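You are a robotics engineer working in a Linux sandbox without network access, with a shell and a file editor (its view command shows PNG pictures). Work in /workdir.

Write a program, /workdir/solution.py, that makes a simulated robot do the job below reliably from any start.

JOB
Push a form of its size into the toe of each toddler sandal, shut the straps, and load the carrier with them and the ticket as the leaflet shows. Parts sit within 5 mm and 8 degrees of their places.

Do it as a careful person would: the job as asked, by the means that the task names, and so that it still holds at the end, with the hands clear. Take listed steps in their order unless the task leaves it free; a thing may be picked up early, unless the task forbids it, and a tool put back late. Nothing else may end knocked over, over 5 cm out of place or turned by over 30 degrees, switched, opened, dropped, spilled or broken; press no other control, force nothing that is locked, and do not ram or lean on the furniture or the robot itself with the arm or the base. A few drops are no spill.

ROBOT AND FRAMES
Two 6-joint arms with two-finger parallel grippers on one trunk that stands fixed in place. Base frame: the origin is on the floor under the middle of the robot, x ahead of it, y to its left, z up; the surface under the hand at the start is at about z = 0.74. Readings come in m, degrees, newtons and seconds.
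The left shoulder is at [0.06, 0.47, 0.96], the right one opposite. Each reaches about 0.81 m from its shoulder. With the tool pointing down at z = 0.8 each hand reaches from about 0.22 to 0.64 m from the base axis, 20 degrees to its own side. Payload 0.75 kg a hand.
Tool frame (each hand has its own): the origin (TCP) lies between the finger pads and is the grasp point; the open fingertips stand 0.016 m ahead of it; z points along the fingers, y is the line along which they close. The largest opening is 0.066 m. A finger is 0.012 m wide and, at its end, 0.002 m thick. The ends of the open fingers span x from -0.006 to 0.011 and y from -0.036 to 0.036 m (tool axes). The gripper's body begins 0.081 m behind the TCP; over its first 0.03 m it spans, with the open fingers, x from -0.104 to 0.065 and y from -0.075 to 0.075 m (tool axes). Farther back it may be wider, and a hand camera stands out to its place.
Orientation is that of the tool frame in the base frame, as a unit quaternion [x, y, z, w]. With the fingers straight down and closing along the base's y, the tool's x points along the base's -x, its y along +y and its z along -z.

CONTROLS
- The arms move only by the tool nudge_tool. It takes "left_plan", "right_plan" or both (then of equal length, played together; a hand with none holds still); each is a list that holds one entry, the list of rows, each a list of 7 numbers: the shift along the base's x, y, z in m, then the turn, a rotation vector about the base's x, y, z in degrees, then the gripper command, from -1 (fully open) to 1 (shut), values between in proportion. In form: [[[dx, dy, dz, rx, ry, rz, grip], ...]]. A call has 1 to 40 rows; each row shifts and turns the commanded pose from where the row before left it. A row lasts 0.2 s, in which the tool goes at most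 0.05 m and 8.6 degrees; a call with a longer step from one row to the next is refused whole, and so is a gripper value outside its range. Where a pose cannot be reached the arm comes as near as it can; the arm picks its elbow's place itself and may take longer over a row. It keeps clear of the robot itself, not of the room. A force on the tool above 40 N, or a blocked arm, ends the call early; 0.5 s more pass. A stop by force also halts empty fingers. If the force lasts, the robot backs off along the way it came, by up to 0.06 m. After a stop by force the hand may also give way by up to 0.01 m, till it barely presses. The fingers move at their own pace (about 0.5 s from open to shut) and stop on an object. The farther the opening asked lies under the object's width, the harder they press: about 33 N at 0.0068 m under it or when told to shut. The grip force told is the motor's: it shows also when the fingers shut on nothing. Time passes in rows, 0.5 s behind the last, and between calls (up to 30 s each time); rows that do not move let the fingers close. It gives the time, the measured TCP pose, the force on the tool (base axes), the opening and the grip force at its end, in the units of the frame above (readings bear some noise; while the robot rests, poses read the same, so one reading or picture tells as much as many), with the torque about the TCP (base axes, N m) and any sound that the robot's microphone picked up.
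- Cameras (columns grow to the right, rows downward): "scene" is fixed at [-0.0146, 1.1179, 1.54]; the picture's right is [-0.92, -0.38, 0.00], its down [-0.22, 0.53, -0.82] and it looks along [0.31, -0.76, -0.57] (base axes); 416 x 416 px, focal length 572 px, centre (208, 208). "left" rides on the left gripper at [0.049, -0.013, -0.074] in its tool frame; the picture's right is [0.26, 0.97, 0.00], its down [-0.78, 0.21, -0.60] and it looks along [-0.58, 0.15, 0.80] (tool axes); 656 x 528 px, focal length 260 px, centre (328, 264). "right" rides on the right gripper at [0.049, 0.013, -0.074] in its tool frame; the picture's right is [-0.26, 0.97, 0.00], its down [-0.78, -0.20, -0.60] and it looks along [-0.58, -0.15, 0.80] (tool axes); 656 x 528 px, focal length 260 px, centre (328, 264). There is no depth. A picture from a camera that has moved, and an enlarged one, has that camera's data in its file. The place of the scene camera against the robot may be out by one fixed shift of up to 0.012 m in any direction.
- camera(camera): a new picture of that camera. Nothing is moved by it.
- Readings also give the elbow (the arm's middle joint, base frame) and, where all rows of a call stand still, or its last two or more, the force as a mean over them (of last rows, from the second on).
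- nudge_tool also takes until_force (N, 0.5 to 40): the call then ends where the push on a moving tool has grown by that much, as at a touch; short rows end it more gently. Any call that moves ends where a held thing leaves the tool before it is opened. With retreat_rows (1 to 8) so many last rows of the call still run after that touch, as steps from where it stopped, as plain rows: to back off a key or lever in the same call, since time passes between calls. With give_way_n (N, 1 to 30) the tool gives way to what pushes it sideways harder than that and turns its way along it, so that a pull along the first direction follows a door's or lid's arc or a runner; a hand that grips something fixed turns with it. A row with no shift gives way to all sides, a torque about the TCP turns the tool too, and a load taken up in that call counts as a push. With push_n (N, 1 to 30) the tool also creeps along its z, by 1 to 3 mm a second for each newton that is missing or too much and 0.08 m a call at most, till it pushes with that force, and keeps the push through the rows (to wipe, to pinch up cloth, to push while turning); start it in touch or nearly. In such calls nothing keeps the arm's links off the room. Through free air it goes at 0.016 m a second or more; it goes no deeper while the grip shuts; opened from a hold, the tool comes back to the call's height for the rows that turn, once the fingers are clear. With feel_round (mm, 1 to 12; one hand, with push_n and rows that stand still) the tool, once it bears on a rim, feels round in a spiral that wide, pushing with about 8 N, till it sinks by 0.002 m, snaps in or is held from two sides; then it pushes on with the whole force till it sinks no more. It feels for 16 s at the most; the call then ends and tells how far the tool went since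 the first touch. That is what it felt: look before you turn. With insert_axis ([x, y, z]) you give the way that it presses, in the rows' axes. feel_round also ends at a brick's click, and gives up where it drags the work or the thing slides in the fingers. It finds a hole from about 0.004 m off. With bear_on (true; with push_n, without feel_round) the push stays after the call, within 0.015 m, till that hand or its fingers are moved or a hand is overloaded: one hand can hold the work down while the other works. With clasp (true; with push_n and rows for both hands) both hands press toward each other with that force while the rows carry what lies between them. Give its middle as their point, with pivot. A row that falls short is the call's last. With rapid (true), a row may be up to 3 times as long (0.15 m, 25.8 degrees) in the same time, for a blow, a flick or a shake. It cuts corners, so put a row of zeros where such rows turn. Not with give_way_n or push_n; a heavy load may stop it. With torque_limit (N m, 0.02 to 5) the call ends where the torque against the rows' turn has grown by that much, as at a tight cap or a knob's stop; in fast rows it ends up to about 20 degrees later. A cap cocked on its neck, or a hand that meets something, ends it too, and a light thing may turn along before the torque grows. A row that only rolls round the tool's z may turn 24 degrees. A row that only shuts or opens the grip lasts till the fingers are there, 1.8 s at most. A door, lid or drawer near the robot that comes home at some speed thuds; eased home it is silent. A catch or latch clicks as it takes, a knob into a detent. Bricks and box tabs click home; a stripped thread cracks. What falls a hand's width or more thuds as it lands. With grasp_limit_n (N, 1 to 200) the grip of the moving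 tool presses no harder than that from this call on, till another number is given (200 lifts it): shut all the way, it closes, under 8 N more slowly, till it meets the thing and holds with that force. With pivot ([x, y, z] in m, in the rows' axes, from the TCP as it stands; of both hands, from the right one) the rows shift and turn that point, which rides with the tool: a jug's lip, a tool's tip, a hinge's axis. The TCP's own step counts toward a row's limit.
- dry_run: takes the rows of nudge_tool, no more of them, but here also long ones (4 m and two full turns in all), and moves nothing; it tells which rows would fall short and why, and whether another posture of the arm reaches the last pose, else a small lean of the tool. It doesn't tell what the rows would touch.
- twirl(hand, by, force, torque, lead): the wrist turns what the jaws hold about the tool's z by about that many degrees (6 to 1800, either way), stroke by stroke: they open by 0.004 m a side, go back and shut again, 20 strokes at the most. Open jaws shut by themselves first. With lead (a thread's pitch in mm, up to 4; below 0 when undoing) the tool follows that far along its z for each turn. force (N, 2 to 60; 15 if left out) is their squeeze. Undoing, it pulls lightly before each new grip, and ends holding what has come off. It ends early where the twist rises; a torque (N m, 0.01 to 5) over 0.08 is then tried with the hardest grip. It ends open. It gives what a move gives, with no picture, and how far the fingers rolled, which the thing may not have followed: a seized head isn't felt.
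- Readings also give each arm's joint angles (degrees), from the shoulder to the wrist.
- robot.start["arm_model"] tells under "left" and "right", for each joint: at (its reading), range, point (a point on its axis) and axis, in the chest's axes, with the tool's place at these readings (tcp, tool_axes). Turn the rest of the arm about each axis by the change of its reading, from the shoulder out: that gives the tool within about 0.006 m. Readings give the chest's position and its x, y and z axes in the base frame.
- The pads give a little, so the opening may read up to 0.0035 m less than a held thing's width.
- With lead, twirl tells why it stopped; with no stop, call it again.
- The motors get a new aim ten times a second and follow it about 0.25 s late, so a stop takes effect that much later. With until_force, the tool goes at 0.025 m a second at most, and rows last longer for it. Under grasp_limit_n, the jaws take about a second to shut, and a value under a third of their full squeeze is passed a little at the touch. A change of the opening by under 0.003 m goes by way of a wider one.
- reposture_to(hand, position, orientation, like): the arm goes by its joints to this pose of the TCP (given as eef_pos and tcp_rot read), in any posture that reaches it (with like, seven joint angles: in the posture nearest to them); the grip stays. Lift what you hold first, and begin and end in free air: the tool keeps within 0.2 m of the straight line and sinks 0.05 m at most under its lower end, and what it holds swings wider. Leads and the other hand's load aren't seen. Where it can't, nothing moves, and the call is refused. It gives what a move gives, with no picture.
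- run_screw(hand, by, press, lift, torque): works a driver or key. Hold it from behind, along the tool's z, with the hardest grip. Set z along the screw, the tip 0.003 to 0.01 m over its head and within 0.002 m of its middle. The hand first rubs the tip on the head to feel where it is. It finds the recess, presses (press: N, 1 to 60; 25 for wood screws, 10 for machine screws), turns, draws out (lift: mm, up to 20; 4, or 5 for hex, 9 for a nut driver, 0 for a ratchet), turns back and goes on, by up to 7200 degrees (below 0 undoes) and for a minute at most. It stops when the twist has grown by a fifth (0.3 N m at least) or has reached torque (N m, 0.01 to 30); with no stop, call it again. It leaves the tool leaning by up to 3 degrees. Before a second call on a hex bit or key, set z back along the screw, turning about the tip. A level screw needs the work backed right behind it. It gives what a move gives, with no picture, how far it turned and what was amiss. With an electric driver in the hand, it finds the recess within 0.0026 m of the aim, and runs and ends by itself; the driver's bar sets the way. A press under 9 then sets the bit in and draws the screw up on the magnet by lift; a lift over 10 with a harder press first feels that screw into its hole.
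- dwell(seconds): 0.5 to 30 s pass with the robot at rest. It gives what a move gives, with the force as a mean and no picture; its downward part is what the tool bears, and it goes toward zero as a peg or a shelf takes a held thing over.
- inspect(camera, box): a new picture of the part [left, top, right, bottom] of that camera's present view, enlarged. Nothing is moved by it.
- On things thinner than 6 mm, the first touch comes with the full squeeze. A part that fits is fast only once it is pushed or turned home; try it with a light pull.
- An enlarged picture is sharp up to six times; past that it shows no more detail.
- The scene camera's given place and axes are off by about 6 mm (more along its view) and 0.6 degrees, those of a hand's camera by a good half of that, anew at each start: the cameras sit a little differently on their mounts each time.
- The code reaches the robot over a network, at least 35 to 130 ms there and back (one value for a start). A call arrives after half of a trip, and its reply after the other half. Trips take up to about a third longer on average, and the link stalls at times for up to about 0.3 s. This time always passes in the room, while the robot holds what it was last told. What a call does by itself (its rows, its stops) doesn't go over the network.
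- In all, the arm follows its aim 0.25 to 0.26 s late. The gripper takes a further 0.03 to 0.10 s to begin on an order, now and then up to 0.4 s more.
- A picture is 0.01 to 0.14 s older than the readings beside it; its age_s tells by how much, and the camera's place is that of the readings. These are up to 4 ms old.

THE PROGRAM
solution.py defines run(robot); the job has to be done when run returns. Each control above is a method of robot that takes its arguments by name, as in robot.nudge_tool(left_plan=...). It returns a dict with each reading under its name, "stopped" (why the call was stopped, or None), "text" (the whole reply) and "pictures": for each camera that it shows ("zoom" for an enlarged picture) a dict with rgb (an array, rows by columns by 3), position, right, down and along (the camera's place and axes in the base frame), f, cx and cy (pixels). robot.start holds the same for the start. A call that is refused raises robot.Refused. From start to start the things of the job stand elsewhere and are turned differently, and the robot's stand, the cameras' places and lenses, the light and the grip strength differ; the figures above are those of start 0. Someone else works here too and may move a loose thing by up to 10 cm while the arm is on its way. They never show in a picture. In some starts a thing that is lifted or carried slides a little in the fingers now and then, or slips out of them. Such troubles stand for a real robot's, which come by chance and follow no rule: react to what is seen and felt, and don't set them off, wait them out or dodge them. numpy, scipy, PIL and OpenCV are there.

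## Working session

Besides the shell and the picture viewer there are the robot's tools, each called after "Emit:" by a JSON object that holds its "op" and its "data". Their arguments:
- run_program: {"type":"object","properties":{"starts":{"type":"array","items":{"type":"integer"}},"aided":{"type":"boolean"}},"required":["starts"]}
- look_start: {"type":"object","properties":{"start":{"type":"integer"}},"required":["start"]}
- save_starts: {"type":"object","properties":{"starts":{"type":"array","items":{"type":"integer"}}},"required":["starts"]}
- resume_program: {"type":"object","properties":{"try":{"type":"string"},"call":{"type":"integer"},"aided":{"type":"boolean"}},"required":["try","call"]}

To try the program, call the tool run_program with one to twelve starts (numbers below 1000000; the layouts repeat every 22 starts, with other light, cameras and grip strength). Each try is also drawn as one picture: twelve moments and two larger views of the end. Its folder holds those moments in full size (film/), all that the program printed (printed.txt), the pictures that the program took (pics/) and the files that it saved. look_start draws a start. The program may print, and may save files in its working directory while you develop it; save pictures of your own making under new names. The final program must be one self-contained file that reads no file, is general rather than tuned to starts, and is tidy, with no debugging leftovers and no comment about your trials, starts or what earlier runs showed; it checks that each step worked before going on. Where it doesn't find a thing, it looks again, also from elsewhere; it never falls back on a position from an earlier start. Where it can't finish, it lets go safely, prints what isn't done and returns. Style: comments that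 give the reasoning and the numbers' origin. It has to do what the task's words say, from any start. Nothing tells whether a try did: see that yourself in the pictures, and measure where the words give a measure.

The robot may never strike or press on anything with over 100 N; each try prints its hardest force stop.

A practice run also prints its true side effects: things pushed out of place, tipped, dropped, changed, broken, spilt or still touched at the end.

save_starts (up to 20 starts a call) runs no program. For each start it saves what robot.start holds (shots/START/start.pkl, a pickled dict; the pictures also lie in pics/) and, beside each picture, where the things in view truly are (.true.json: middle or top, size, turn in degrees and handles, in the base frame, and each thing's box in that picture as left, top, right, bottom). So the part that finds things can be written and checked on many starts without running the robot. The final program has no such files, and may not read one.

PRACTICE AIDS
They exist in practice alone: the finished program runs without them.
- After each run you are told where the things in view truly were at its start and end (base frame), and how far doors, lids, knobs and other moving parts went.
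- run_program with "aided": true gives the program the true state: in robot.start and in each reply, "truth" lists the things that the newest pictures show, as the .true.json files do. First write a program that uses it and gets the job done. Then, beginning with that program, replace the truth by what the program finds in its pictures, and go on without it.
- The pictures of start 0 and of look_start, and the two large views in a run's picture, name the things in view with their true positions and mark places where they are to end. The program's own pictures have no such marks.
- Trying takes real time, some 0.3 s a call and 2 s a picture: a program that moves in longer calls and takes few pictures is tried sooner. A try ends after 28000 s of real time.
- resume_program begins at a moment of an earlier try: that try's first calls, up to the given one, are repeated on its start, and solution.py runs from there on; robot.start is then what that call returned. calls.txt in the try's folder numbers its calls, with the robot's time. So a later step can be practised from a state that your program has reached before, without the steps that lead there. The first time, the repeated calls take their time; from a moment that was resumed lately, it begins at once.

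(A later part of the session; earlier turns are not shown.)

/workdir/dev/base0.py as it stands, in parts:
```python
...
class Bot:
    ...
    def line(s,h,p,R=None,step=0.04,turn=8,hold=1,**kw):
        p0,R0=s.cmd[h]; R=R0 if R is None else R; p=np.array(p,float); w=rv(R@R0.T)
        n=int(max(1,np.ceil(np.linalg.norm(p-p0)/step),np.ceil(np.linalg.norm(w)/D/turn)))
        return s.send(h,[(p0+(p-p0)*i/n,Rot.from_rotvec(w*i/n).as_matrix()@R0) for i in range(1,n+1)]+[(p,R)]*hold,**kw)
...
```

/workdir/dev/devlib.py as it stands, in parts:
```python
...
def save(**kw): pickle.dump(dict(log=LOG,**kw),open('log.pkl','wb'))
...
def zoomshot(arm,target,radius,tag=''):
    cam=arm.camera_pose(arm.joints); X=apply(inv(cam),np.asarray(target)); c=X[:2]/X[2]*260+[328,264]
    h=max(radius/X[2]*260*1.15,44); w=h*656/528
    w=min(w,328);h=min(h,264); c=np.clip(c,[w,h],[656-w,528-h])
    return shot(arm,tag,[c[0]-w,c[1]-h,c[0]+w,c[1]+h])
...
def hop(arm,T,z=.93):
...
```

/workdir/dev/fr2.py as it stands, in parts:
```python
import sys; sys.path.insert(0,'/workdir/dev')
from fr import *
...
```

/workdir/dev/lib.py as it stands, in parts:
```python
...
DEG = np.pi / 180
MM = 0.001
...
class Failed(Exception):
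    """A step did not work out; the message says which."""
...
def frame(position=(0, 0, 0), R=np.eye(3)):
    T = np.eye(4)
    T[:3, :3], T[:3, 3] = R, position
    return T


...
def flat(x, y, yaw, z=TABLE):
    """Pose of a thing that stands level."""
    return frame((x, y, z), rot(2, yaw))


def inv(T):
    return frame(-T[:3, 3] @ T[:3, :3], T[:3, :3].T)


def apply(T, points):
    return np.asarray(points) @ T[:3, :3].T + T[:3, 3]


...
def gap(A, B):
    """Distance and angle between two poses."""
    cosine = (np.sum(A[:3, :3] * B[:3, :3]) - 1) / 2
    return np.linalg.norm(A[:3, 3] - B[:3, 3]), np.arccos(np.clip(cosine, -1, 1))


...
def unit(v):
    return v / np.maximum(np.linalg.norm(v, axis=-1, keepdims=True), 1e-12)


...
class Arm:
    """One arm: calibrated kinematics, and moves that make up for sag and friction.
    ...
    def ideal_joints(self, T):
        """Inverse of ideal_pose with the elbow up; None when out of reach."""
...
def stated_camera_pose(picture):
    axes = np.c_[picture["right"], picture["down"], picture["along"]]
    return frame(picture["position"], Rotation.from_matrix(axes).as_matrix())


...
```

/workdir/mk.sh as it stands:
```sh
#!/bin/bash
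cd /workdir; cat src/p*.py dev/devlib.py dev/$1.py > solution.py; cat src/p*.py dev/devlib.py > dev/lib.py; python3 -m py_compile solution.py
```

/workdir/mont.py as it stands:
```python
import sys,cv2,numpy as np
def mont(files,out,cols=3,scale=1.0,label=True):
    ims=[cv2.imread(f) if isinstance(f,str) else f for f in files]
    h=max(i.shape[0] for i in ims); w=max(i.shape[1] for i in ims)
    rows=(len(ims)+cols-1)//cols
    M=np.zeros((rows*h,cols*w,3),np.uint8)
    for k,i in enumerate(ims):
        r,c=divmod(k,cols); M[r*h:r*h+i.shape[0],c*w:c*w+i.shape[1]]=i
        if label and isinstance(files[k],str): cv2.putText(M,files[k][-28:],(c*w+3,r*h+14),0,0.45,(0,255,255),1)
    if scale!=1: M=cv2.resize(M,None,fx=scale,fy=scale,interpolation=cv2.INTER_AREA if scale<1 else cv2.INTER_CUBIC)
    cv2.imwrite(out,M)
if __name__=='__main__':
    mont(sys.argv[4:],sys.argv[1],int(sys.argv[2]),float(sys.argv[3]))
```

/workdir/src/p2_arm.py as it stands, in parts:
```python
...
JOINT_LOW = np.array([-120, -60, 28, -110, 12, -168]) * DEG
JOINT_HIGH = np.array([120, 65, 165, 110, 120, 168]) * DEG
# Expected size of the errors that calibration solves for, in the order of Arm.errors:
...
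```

Emit:
{"op": "run_program", "data": {"starts": [8]}}

```text
start 8: the program crashed; ended at 328 s after 155 calls; force stops 0; side effects: st pink l band is still touched; picture: runs/010_start8/film.png
truly, at the start (base frame, m): sandal carrier middle [0.529, 0.026, 0.754], turned -88.0 degrees; pink left toddler sandal middle [0.36, -0.358, 0.77], turned -102.0 degrees; large toe form middle [0.312, 0.182, 0.757], turned -159.0 degrees; pink right toddler sandal middle [0.604, 0.385, 0.77], turned 19.0 degrees; large toe form middle [0.344, -0.052, 0.757], turned 15.0 degrees; yellow left toddler sandal middle [0.529, -0.352, 0.767], turned 17.0 degrees; small toe form middle [0.311, 0.048, 0.756], turned 176.0 degrees; yellow right toddler sandal middle [0.408, 0.395, 0.767], turned -174.0 degrees; small toe form middle [0.359, -0.205, 0.756], turned 21.0 degrees; lot ticket middle [0.689, -0.251, 0.785], turned -125.0 degrees; pink left toddler sandal strap middle [0.362, -0.424, 0.797], turned to 95.1 degrees (shut 0.0, open 125.0); yellow left toddler sandal strap middle [0.58, -0.322, 0.791], turned to 95.0 degrees (shut 0.0, open 125.0); yellow right toddler sandal strap middle [0.465, 0.387, 0.79], turned to 95.1 degrees (shut 0.0, open 125.0)
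truly, at the end (base frame, m): sandal carrier middle [0.529, 0.026, 0.754], turned -88.0 degrees; pink right toddler sandal middle [0.604, 0.385, 0.77], turned 19.0 degrees; large toe form middle [0.344, -0.052, 0.757], turned 15.0 degrees; yellow left toddler sandal middle [0.529, -0.352, 0.767], turned 17.0 degrees; yellow right toddler sandal middle [0.408, 0.395, 0.767], turned -174.0 degrees; small toe form middle [0.359, -0.205, 0.756], turned 21.0 degrees; lot ticket middle [0.689, -0.251, 0.785], turned -125.0 degrees; yellow right toddler sandal strap middle [0.465, 0.387, 0.79], turned to 95.1 degrees (shut 0.0, open 125.0); yellow left toddler sandal strap middle [0.58, -0.322, 0.791], turned to 95.0 degrees (shut 0.0, open 125.0); pink right toddler sandal strap middle [0.539, 0.378, 0.796], turned to 95.1 degrees (shut 0.0, open 125.0); ticket stand middle [0.689, -0.251, 0.752], turned -125.0 degrees; pack of hang tags middle [0.845, -0.54, 0.775], turned -95.0 degrees
truly, parts that move: pink left toddler sandal strap turns from 0 (shut) to 125 (open) degrees: 95.1 at the start, 92.7 to 95.1 on the way, 92.7 at the end; yellow left toddler sandal strap turns from 0 (shut) to 125 (open) degrees: 95 at the start, 95 to 95 on the way, 95 at the end; yellow right toddler sandal strap turns from 0 (shut) to 125 (open) degrees: 95.1 at the start, 95.1 to 95.1 on the way, 95.1 at the end; pink right toddler sandal strap turns from 0 (shut) to 125 (open) degrees: 95.1 at the start, 95.1 to 95.1 on the way, 95.1 at the end
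[ 0.    0.05  0.18 -4.86  0.24 -0.69  4.55  1.15 -1.17 -0.01 -0.07  0.01  0.    0.   -2.37  0.32 -0.1 ]
[ 1.24  0.05  0.78 -4.02 -0.53  0.73 -2.93  0.87  1.81 -0.22 -0.03  0.02  0.18  3.36 -1.2  -0.15 -0.26]
carrier [0.5277 0.0257 0.74  ] 1.4585697049765611
skip pinkL -12.0 25
skip pinkL 33.0 25
skip small 336.0 27
skip small 381.0 27
skip small 426.0 27
skip ticket 90 40
skip ticket 300 55
skip ticket 20 65
Traceback (most recent call last):
  File "solution.py", line 596, in run
    tour(R,'holder',H,.045,[(180,30,.3),(180,80,.2),(270,35,.3),(230,55,.22)])
    ~~~~^^^^^^^^^^^^^^^^^^^^^^^^^^^^^^^^^^^^^^^^^^^^^^^^^^^^^^^^^^^^^^^^^^^^^^
  File "solution.py", line 590, in tour
    hop(arm,T); zoomshot(arm,c,rad,f'{tag} {az} {el}')
    ~~~^^^^^^^
  File "solution.py", line 580, in hop
    if U is not T: arm.move(T,step=.03)
                   ~~~~~~~~^^^^^^^^^^^^
  File "solution.py", line 309, in move
    self.follow(self.straight_path(poses, step), free)
    ~~~~~~~~~~~^^^^^^^^^^^^^^^^^^^^^^^^^^^^^^^^^^^^^^^
  File "solution.py", line 281, in follow
    self.send(commands + commands[-1:], **options)
    ~~~~~~~~~^^^^^^^^^^^^^^^^^^^^^^^^^^^^^^^^^^^^^
  File "solution.py", line 259, in send
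    raise Failed(f"the {self.name} arm was stopped: {reply['stopped']}")
<run_path>.Failed: the right arm was stopped: stopped in row 4 (right hand): the arm was blocked (hand on something outside); the commanded pose is now the measured one
```

```bash
cd /workdir; ls runs/010_start8/film; python3 - <<'E'
import cv2
im=cv2.imread('runs/010_start8/film.png'); cv2.imwrite('tmp/m.png',im[600:])
E
ls runs/010_start8/pics/*zoom.png | wc -l
```

```text
00_0s.png
01_26s.png
02_51s.png
03_71s.png
04_97s.png
05_122s.png
06_146s.png
07_176s.png
08_210s.png
09_234s.png
10_278s.png
11_328s.png
30
```

View /workdir/tmp/m.png

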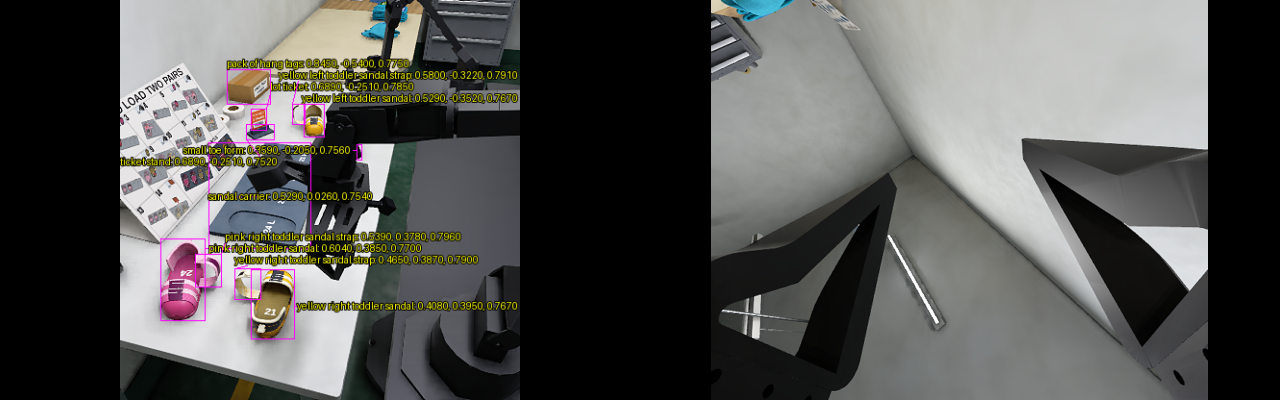

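```bash
cd /workdir; tail -22 runs/010_start8/calls.txt | tr '\n' ';'; echo; python3 - <<'E'
import sys,glob,json; sys.path.insert(0,'dev')
from lib import *
class R: start=pickle.load(open('shots/8/start.pkl','rb'))
a=Arm(R,'right')
for f in sorted(glob.glob('runs/010_start8/pics/*zoom.json'))[-12:]:
    p=json.load(open(f)); T=stated_camera_pose(p)@inv(a.mount)
    q=a.ideal_joints(T); print(f[-13:],T[:3,3],T[:3,2],None if q is None else (q/DEG).round(0))
from mont import mont
mont(sorted(glob.glob('runs/010_start8/pics/*zoom.png'))[-8:],'tmp/m.png',4,.5)
E
```

```text
134 287.8 s nudge_tool;135 288.8 s nudge_tool;136 288.9 s inspect;137 289.8 s nudge_tool;138 294.8 s nudge_tool;139 295.8 s nudge_tool;140 295.9 s inspect;141 301.8 s nudge_tool;142 302.8 s nudge_tool;143 302.9 s inspect;144 304.0 s nudge_tool;145 308.0 s nudge_tool;146 309.1 s nudge_tool;147 309.1 s inspect;148 315.6 s nudge_tool;149 316.5 s nudge_tool;150 317.9 s nudge_tool;151 318.1 s inspect;152 319.6 s nudge_tool;153 325.4 s nudge_tool;154 326.3 s nudge_tool;155 327.6 s nudge_tool;
131_zoom.json [ 0.3712 -0.3535  0.9959] [ 0.7974  0.2905 -0.5289] [ 21. -30. 150. -20.   2.  48.]
135_zoom.json [ 0.3723 -0.3484  0.9982] [ 0.8034  0.2735 -0.5289] [ 24. -29. 149. -57.   5.  85.]
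141_zoom.json [ 0.3408 -0.3273  0.9562] [ 0.5797 -0.8123 -0.0645] [ 62.  23. 121. -66. 102. 144.]
145_zoom.json [ 0.2994 -0.3452  0.957 ] [ 0.6078 -0.7868 -0.1075] [ 67.  17. 131. -61. 100. 149.]
150_zoom.json [ 0.3363 -0.4959  0.9598] [ 0.9866 -0.1311 -0.097 ] [   0.  -13.  176. -172.   67.  177.]
154_zoom.json [ 0.2558 -0.5441  0.9258] [-0.8325 -0.1389 -0.5364] [ -7.  16. 115. -15. 104. 130.]
159_zoom.json [ 0.3784 -0.5442  0.9727] [ 0.9712 -0.0085  0.2379] [ -30.   19.  163.  150.  105. -121.]
164_zoom.json [ 0.385  -0.473   0.9307] [ 0.5431 -0.8021  0.2483] [ 36.  34. 136. -91. 104. 168.]
169_zoom.json [ 0.4615 -0.5831  0.9365] [ 0.8902 -0.3923 -0.2315] [  -9.    6.  147. -161.   51.  160.]
172_zoom.json [ 0.476  -0.7335  0.9529] [0.9066 0.3683 0.2058] [ -55.   39.  105.  107.   92. -149.]
176_zoom.json [ 0.4787 -0.6265  0.921 ] [ 0.418   0.9084 -0.0081] [ -45.   46.   87.   75.  105. -166.]
181_zoom.json [ 0.5233 -0.7573  0.8549] [-0.4397 -0.6289 -0.6412] [-16.  58.  48. -47.  93.  93.]
```

View /workdir/tmp/m.png

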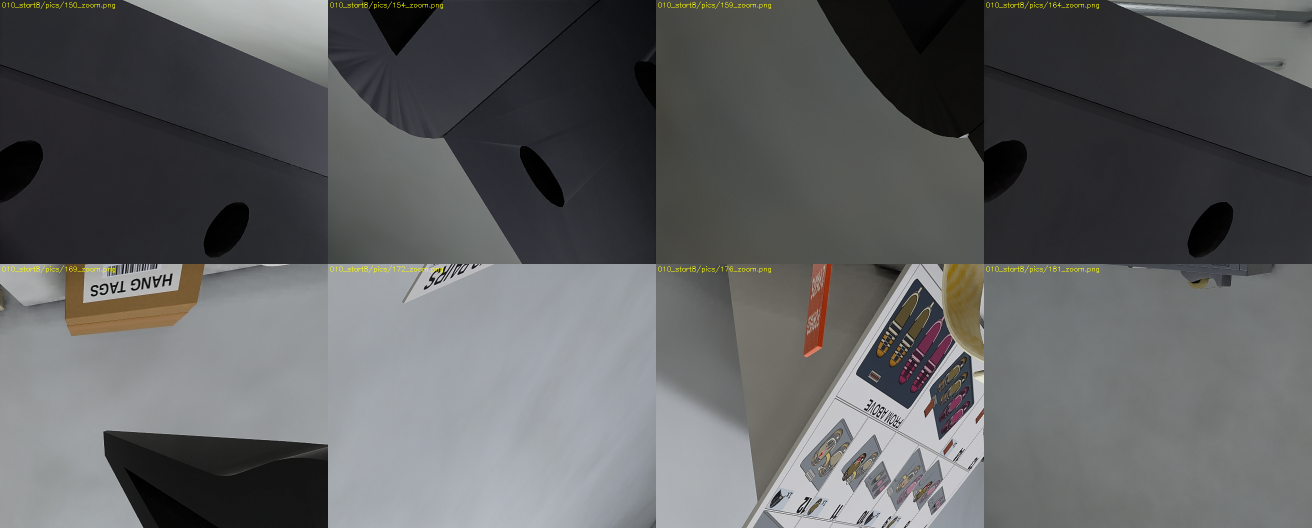

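```bash
cd /workdir; python3 - <<'E'
import sys,glob,json; sys.path.insert(0,'dev')
from lib import *
class R: start=pickle.load(open('shots/8/start.pkl','rb'))
a=Arm(R,'right')
for f in sorted(glob.glob('runs/010_start8/pics/*zoom.json'))[:19]:
    p=json.load(open(f)); T=stated_camera_pose(p)@inv(a.mount)
    q=a.ideal_joints(T); print(f[-13:],T[:3,3],T[:3,2],None if q is None else (q/DEG).round(0))
from mont import mont
mont(sorted(glob.glob('runs/010_start8/pics/*zoom.png'))[:20],'tmp/m.png',5,.5)
E
```

```text
048_zoom.json [ 0.3995 -0.361   1.0016] [-0.1872  0.032  -0.9818] [15.  7. 93.  5. 90.  0.]
052_zoom.json [ 0.4739 -0.4246  0.9258] [-0.1656  0.1241 -0.9784] [  3.  21.  88.   8.  80. 107.]
056_zoom.json [ 0.485  -0.327   0.9245] [-0.1751 -0.0162 -0.9844] [18. 28. 77.  2. 85. 78.]
061_zoom.json [ 0.4261 -0.2479  0.9228] [-0.0803 -0.1003 -0.9917] [32. 22. 86. -2. 79. 49.]
066_zoom.json [ 0.3281 -0.2322  0.9221] [ 0.0345 -0.1095 -0.9934] [ 45.   7. 108.  -6.  68.  20.]
070_zoom.json [ 0.2475 -0.2885  0.9244] [ 0.1226 -0.005  -0.9924] [ 48. -15. 133.  -6.  57. -21.]
075_zoom.json [ 0.2351 -0.3838  0.9253] [ 0.1317  0.1443 -0.9807] [ 21. -33. 147.   6.  56. -99.]
080_zoom.json [ 0.3524 -0.4294  0.9584] [ 0.0424  0.555  -0.8308] [ -14.   -6.  124.   35.   72. -116.]
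084_zoom.json [ 0.4045 -0.4194  0.9575] [-0.3292  0.4258 -0.8428] [  -5.   14.   97.   23.   92. -143.]
089_zoom.json [ 0.4262 -0.1655  0.9094] [ 0.1558 -0.8201 -0.5506] [ 54.  56.  46. -43. 117. 123.]
094_zoom.json [ 0.2025 -0.203   0.8987] [ 0.1099 -0.7375 -0.6664] [ 74.  26.  99. -18. 100. 155.]
099_zoom.json [ 0.1331 -0.3597  0.9205] [ 0.598  -0.4287 -0.6772] [103. -14. 148. -29.  86. 149.]
104_zoom.json [ 0.1982 -0.391   0.9532] [ 0.7179 -0.3695 -0.59  ] [ 92. -27. 155. -45.  87. 175.]
109_zoom.json [ 0.2149 -0.4208  0.9767] [ 0.7763 -0.3683 -0.5116] [ 90. -37. 158. -51.  93. 162.]
114_zoom.json [ 0.3678 -0.3642  0.9747] [ 0.8132  0.327  -0.4814] [  16.  -28.  155.  146.   10. -118.]
118_zoom.json [ 0.3683 -0.3573  0.9703] [ 0.7904  0.3311 -0.5155] [  17.  -27.  154.  142.    8. -117.]
122_zoom.json [ 0.3691 -0.3505  0.9861] [ 0.7922  0.3187 -0.5204] [  20.  -29.  151.  131.    2. -104.]
126_zoom.json [ 0.3688 -0.3497  0.9862] [ 0.7911  0.3172 -0.523 ] [  21.  -29.  151.  132.    1. -104.]
131_zoom.json [ 0.3712 -0.3535  0.9959] [ 0.7974  0.2905 -0.5289] [ 21. -30. 150. -20.   2.  48.]
```

View /workdir/tmp/m.png

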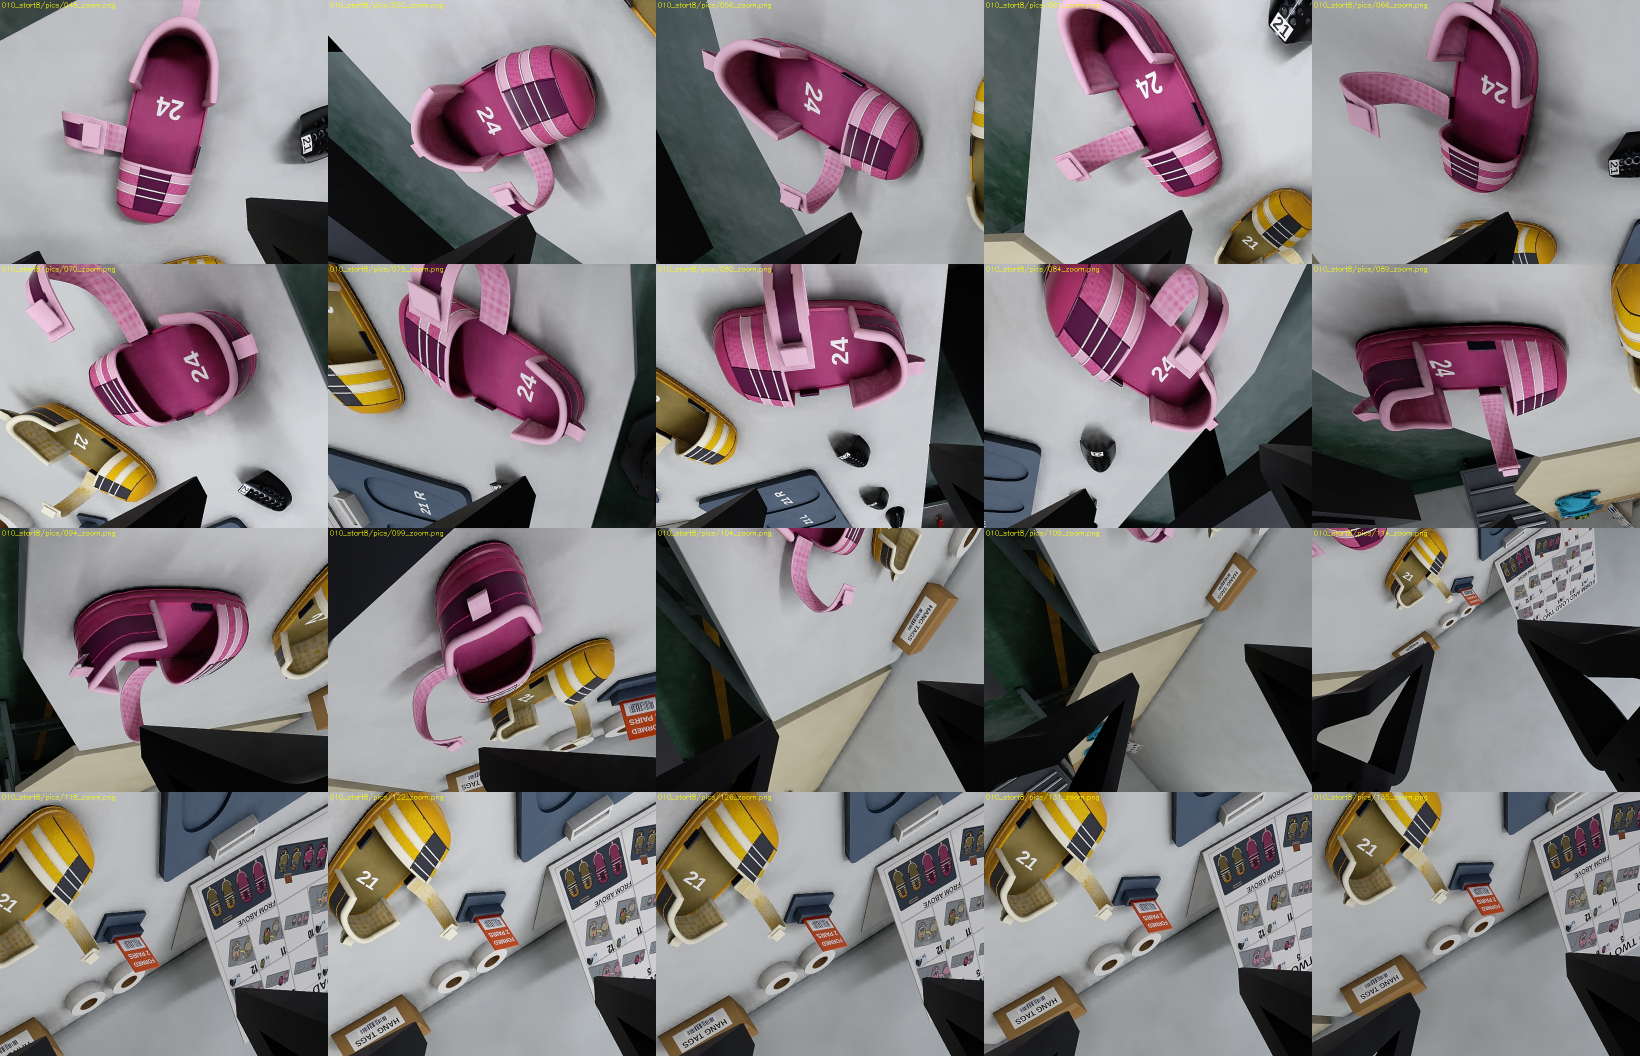

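```bash
cd /workdir; sed -i 's/JOINT_HIGH = np.array(\[120, 65, 165,/JOINT_HIGH = np.array([120, 65, 145,/' src/p2_arm.py
cat >> dev/devlib.py <<'E'
_take=Arm.take_reading
def take(self,reply):
    _take(self,reply)
    odd=[l for l in reply['text'].split('\n') if not l.startswith(('time','left_','right_','chest','left joints','right joints','truth'))]
    if odd: print('  NOTE t%.0f'%reply['time'],odd, {k:v for k,v in reply.items() if not k.startswith(('time','left_','right_','chest','left joints','right joints','truth','text','pictures'))})
Arm.take_reading=take
_follow=Arm.follow
def follow(self,path,free=True,**kw):
    _follow(self,path,free,**kw)
    d,a=gap(self.pose,self.goal)
    if d>.012 and free: print('  OFF',d,a/DEG,self.reply['text'],(self.wanted/DEG).round(0))
    if d>.04: raise Failed('off')
Arm.follow=follow
E
python3 - <<'E'
s=open('dev/e4.py').read()
s=s.replace("            hop(arm,T); zoomshot(arm,c,rad,f'{tag} {az} {el}')","            hop(arm,T); zoomshot(arm,c,rad,f'{tag} {az} {el}')\n        save(car=car)")
open('dev/e4.py','w').write(s)
E
./mk.sh e4
```

```text
(no output)
```

Emit:
{"op": "run_program", "data": {"starts": [8]}}

```text
start 8: the program ran to its end; ended at 660 s after 261 calls; force stops 0; side effects: none; picture: runs/011_start8/film.png
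truly, at the start (base frame, m): sandal carrier middle [0.529, 0.026, 0.754], turned -88.0 degrees; pink left toddler sandal middle [0.36, -0.358, 0.77], turned -102.0 degrees; large toe form middle [0.312, 0.182, 0.757], turned -159.0 degrees; pink right toddler sandal middle [0.604, 0.385, 0.77], turned 19.0 degrees; large toe form middle [0.344, -0.052, 0.757], turned 15.0 degrees; yellow left toddler sandal middle [0.529, -0.352, 0.767], turned 17.0 degrees; small toe form middle [0.311, 0.048, 0.756], turned 176.0 degrees; yellow right toddler sandal middle [0.408, 0.395, 0.767], turned -174.0 degrees; small toe form middle [0.359, -0.205, 0.756], turned 21.0 degrees; lot ticket middle [0.689, -0.251, 0.785], turned -125.0 degrees; pink left toddler sandal strap middle [0.362, -0.424, 0.797], turned to 95.1 degrees (shut 0.0, open 125.0); yellow left toddler sandal strap middle [0.58, -0.322, 0.791], turned to 95.0 degrees (shut 0.0, open 125.0); yellow right toddler sandal strap middle [0.465, 0.387, 0.79], turned to 95.1 degrees (shut 0.0, open 125.0)
truly, at the end (base frame, m): sandal carrier middle [0.529, 0.026, 0.754], turned -88.0 degrees; pink left toddler sandal middle [0.36, -0.358, 0.77], turned -102.0 degrees; large toe form middle [0.312, 0.182, 0.757], turned -159.0 degrees; pink right toddler sandal middle [0.604, 0.385, 0.77], turned 19.0 degrees; large toe form middle [0.344, -0.052, 0.757], turned 15.0 degrees; yellow left toddler sandal middle [0.529, -0.352, 0.767], turned 17.0 degrees; small toe form middle [0.311, 0.048, 0.756], turned 176.0 degrees; yellow right toddler sandal middle [0.408, 0.395, 0.767], turned -174.0 degrees; small toe form middle [0.359, -0.205, 0.756], turned 21.0 degrees; lot ticket middle [0.689, -0.251, 0.785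], turned -125.0 degrees; yellow right toddler sandal strap middle [0.465, 0.387, 0.79], turned to 95.1 degrees (shut 0.0, open 125.0); pink right toddler sandal strap middle [0.539, 0.378, 0.796], turned to 95.1 degrees (shut 0.0, open 125.0); yellow left toddler sandal strap middle [0.58, -0.322, 0.791], turned to 95.0 degrees (shut 0.0, open 125.0); pink left toddler sandal strap middle [0.362, -0.424, 0.797], turned to 95.1 degrees (shut 0.0, open 125.0); ticket stand middle [0.689, -0.251, 0.752], turned -125.0 degrees
truly, parts that move: pink left toddler sandal strap turns from 0 (shut) to 125 (open) degrees: 95.1 at the start, 95.1 to 95.1 on the way, 95.1 at the end; yellow left toddler sandal strap turns from 0 (shut) to 125 (open) degrees: 95 at the start, 95 to 95 on the way, 95 at the end; yellow right toddler sandal strap turns from 0 (shut) to 125 (open) degrees: 95.1 at the start, 95.1 to 95.1 on the way, 95.1 at the end; pink right toddler sandal strap turns from 0 (shut) to 125 (open) degrees: 95.1 at the start, 95.1 to 95.1 on the way, 95.1 at the end
[-0.    0.1   0.13 -4.84  0.21 -0.65  4.55  1.14 -1.24  0.   -0.07  0.01 -0.    0.   -2.    0.35 -0.1 ]
[ 1.27 -0.01  0.82 -4.04 -0.54  0.73 -3.11  0.82  1.95 -0.22 -0.03  0.02  0.19  3.14 -1.42 -0.14 -0.24]
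carrier [0.5276 0.0257 0.74  ] 1.4862022991184585
skip pinkL 213.0 55
skip pinkL -12.0 25
skip pinkL 33.0 25
skip pinkL 213.0 25
skip small 201.0 27
skip small 246.0 27
skip small 336.0 27
skip small 381.0 27
skip small 426.0 27
skip ticket 90 40
skip ticket 300 55
skip ticket 20 65
skip yellowR 6.0 25
skip yellowR 186.0 25
skip large -69.0 27
skip large -24.0 27
skip large 111.0 27
skip large 156.0 27
  NOTE t604 ['the right forearm leant on something, up to 9 N'] {'stopped': None, 'the right forearm leant on something, up to 9 N': ''}
```

```bash
cd /workdir; cat > dev/vw.py <<'E'
import sys; sys.path.insert(0,'/workdir/dev'); sys.path.insert(0,'/workdir')
from lib import *
from mont import mont
def load(run): return pickle.load(open(f'/workdir/runs/{run}/log.pkl','rb'))
def upright(l,img=None):
    img=l['pic']['rgb'][...,::-1].copy() if img is None else img
    R=l['pose'][:3,:3]; p=l['pic']; h,w=img.shape[:2]
    ray=R@unit(np.array([(w/2-p['cx'])/p['f'],(h/2-p['cy'])/p['f'],1]))
    x=unit(np.cross(ray,[0,0,1.])); y=np.cross(ray,x)
    K=np.array([[p['f'],0,p['cx']],[0,p['f'],p['cy']],[0,0,1]]); f2=p['f']/(R.T@ray)[2]**1.5
    K2=np.array([[f2,0,w/2],[0,f2,h/2],[0,0,1]])
    out=cv2.warpPerspective(img,K2@np.array([x,y,ray])@R@np.linalg.inv(K),(w,h),flags=cv2.INTER_CUBIC)
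    cv2.putText(out,l['tag'],(5,22),0,.8,(0,255,255),2); return out
if __name__=='__main__':
    L=load(sys.argv[1])['log']; S=[l for l in L if any(l['tag'].startswith(t) for t in sys.argv[4:])]
    mont([upright(l) for l in S],'/workdir/tmp/m.png',int(sys.argv[2]),float(sys.argv[3])); print(len(S))
E
python3 dev/vw.py 011_start8 5 .5 large small; grep -n -B3 -A2 ' 60[0-9]\.' runs/011_start8/calls.txt | head -20; ls runs/011_start8/film
```

```text
17
228-228 592.5 s nudge_tool
229-229 593.7 s nudge_tool
230-230 595.1 s nudge_tool
231:231 603.7 s nudge_tool
232:232 609.1 s nudge_tool
233-233 610.1 s nudge_tool
234-234 610.2 s inspect
00_0s.png
01_34s.png
02_71s.png
03_106s.png
04_139s.png
05_173s.png
06_208s.png
07_264s.png
08_336s.png
09_429s.png
10_534s.png
11_660s.png
```

View /workdir/tmp/m.png

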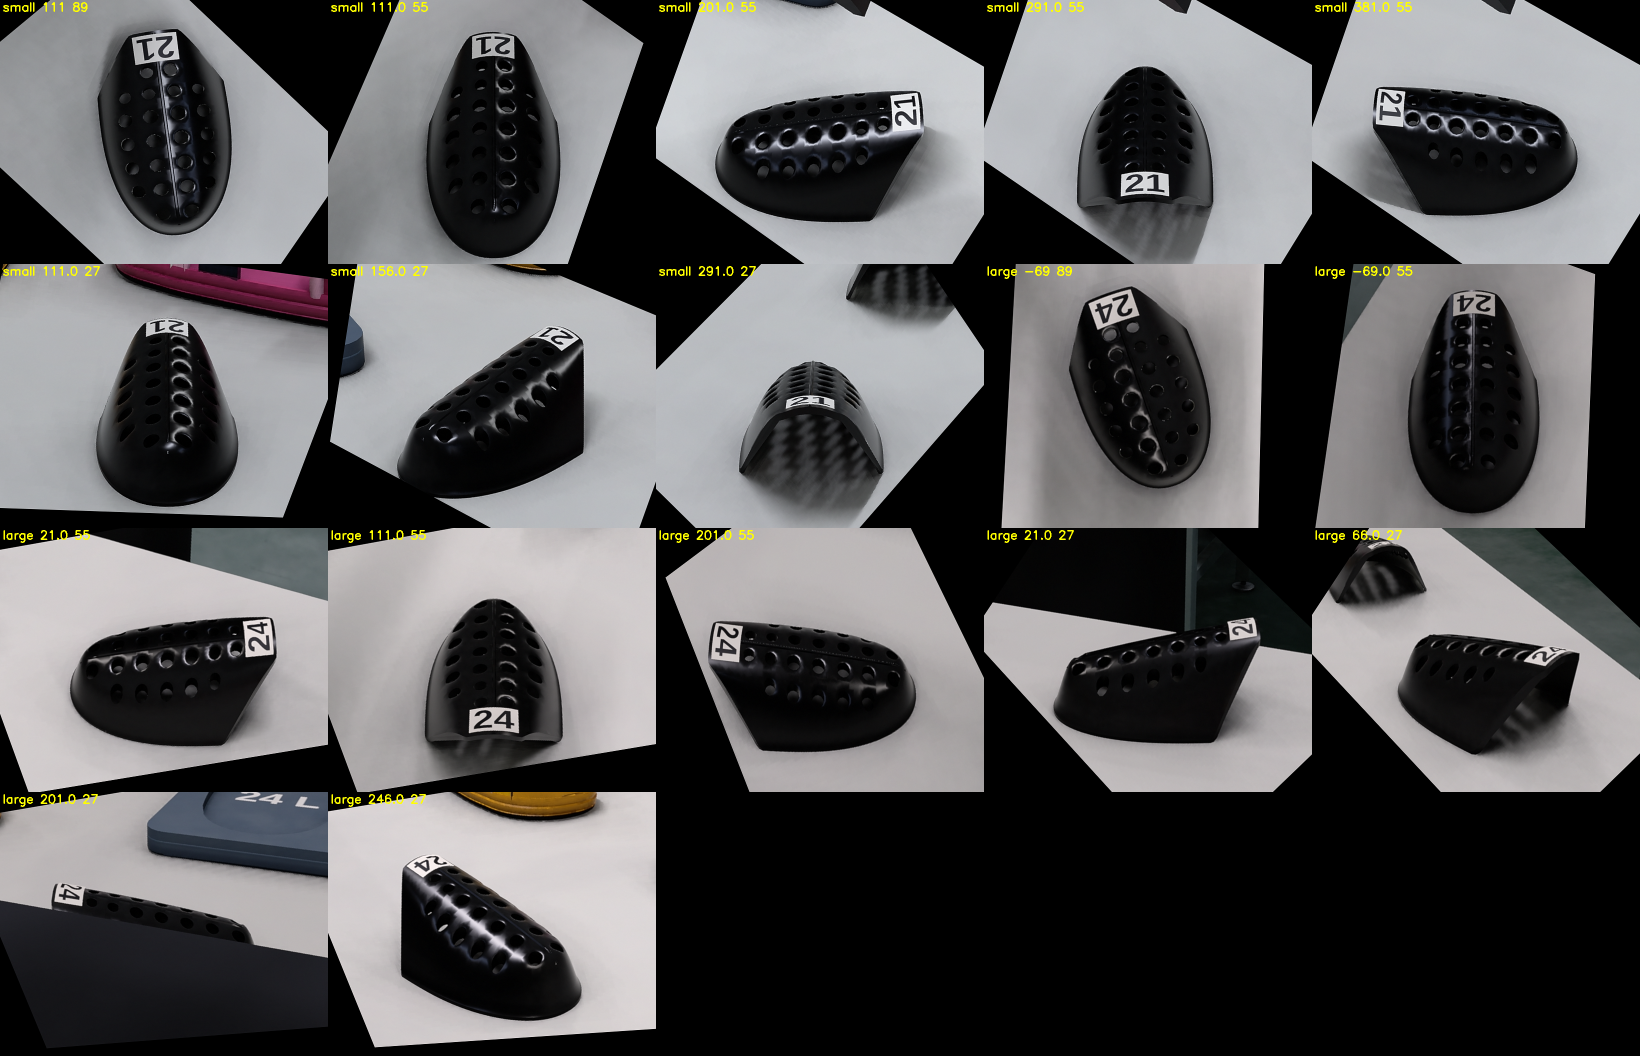

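```bash
cd /workdir; python3 dev/vw.py 011_start8 5 .5 ticket holder pocket g_
```

```text
19
```

View /workdir/tmp/m.png

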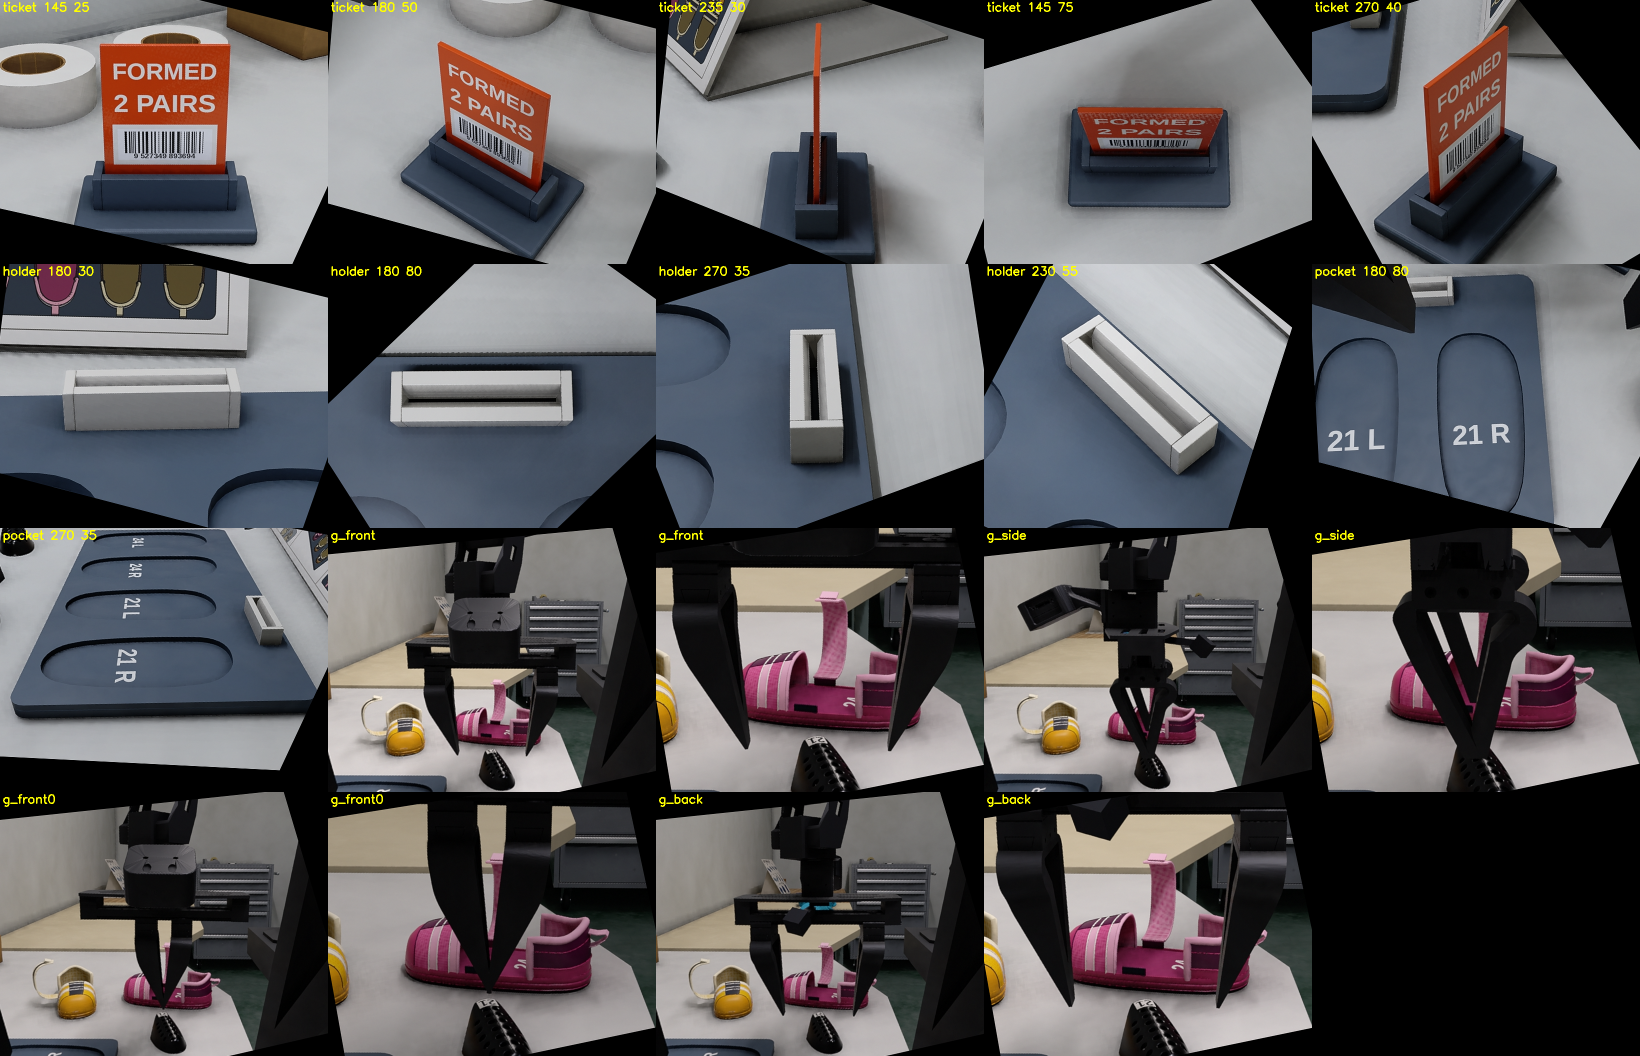

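```bash
cd /workdir; cat >> dev/vw.py <<'E'
def projl(l,P):
    X=apply(inv(l['pose']),P); p=l['pic']; return X[...,:2]/X[...,2:]*p['f']+[p['cx'],p['cy']]
def rectify(l,T,ax,level,ur,vr,res=.25,grid=10,gamma=1):
    "ax: two axis indices of T's frame for image right and up; level: third coordinate (mm)"
    u,v=np.meshgrid(np.arange(ur[0],ur[1],res)+res/2,np.arange(vr[1],vr[0],-res)-res/2)
    P=np.zeros(u.shape+(3,))+level; P[...,ax[0]]=u; P[...,ax[1]]=v
    uv=projl(l,apply(T,P*MM)).astype(np.float32)-.5
    im=cv2.remap(l['pic']['rgb'][...,::-1].copy(),uv[...,0],uv[...,1],cv2.INTER_CUBIC)
    im=(255*(im/255.)**gamma).astype(np.uint8)
    if grid:
        ov=im.copy()
        for a in range(int(np.ceil(ur[0]/grid))*grid,int(ur[1]),grid):
            x=int(round((a-ur[0])/res)); cv2.line(ov,(x,0),(x,9999),(0,255,0) if a else (255,255,0),1)
            if a%(2*grid)==0: cv2.putText(im,str(a),(x+1,12),0,.4,(0,0,255),1);cv2.putText(ov,str(a),(x+1,12),0,.4,(0,0,255),1)
        for a in range(int(np.ceil(vr[0]/grid))*grid,int(vr[1]),grid):
            y=int(round((vr[1]-a)/res)); cv2.line(ov,(0,y),(9999,y),(0,255,0) if a else (255,255,0),1)
            if a%(2*grid)==0: cv2.putText(im,str(a),(1,y-1),0,.4,(0,0,255),1);cv2.putText(ov,str(a),(1,y-1),0,.4,(0,0,255),1)
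        im=cv2.addWeighted(im,.7,ov,.3,0)
    return im
def hcat(ims,out='/workdir/tmp/m.png'):
    h=max(i.shape[0] for i in ims); r=np.hstack([np.pad(i,((0,h-i.shape[0]),(0,6),(0,0))) for i in ims])
    if out: cv2.imwrite(out,r)
    return r
def vcat(ims,out='/workdir/tmp/m.png'):
    w=max(i.shape[1] for i in ims); r=np.vstack([np.pad(i,((0,6),(0,w-i.shape[1]),(0,0))) for i in ims])
    if out: cv2.imwrite(out,r)
    return r
E
python3 - <<'E'
import sys; sys.path.insert(0,'dev')
from vw import *
L=load('011_start8')['log']; G=[l for l in L if l['tag'].startswith('g_')]
F=frame(R=np.diag([1,-1,-1.]))
T=lambda l:l['other']@F
print([apply(inv(G[i]['other']),G[i]['pose'][:3,3]) for i in (0,2)],[l['other_op'] for l in G])
a=hcat([rectify(G[1],T(G[1]),(1,2),0,(-70,70),(-25,85),gamma=.55),rectify(G[5],T(G[5]),(1,2),0,(-40,40),(-25,85),gamma=.55),rectify(G[3],T(G[3]),(0,2),-36,(-40,40),(-25,85),gamma=.55)],None)
b=hcat([rectify(G[0],T(G[0]),(1,2),0,(-110,110),(-25,230),res=.5,gamma=.55),rectify(G[2],T(G[2]),(0,2),0,(-130,100),(-25,230),res=.5,gamma=.55)],None)
vcat([a,b])
E
```

```text
[array([-0.3431,  0.0128, -0.1349]), array([ 0.0138,  0.3446, -0.1276])] [0.066, 0.066, 0.066, 0.066, 0.0, 0.0, 0.066, 0.066]
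```

View /workdir/tmp/m.png

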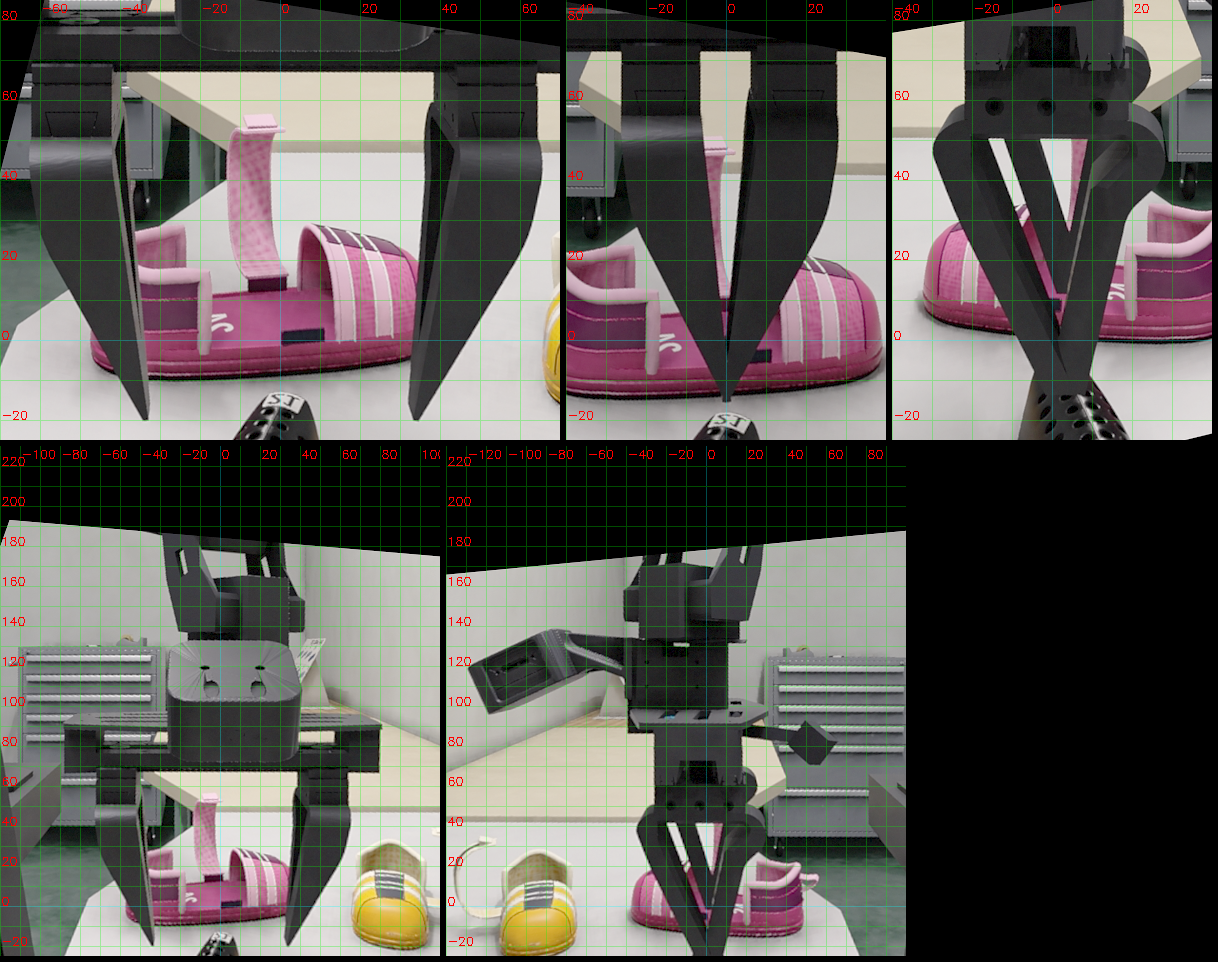

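```bash
cd /workdir; python3 - <<'E'
import sys; sys.path.insert(0,'dev')
from vw import *
L=load('011_start8')['log']; G={l['tag']:l for l in L}
print([t for t in G if t.startswith(('pinkL','yellowR'))])
T=flat(.36,-.358,-12.5*DEG)@frame((.007,0,0))
def med(tags,T,z,ur,vr):
    A=np.array([rectify(G[t],T,(0,1),z,ur,vr,grid=0) for t in tags]).astype(float); A[A.max(-1)<25]=np.nan
    l=dict(pic=dict(rgb=None)); return np.nan_to_num(np.nanmedian(A,0)).astype(np.uint8)
hi=[t for t in G if t.startswith('pinkL') and t.endswith('55')]
r1=hcat([rectify(G['pinkL -12 89'],T,(0,1),z,(-110,100),(-50,50)) for z in (12,55)],None)
r2=hcat([rectify(G['pinkL 78.0 25'],T,(0,2),y,(-110,100),(-10,90)) for y in (33,0)],None)
r3=hcat([rectify(G['pinkL 168.0 25'],T,(1,2),x,(-100,50),(-10,115)) for x in (-75,20)]+[med(hi,T,12,(-60,60),(-50,50))],None)
vcat([r1,r2,r3])
E
```

```text
['pinkL -12 89', 'pinkL -12.0 55', 'pinkL 33.0 55', 'pinkL 78.0 55', 'pinkL 123.0 55', 'pinkL 168.0 55', 'pinkL 258.0 55', 'pinkL 303.0 55', 'pinkL 78.0 25', 'pinkL 123.0 25', 'pinkL 168.0 25', 'pinkL 258.0 25', 'pinkL 303.0 25', 'yellowR -84 89', 'yellowR -84.0 55', 'yellowR 6.0 55', 'yellowR 96.0 55', 'yellowR 186.0 55', 'yellowR -84.0 25', 'yellowR 96.0 25']
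```

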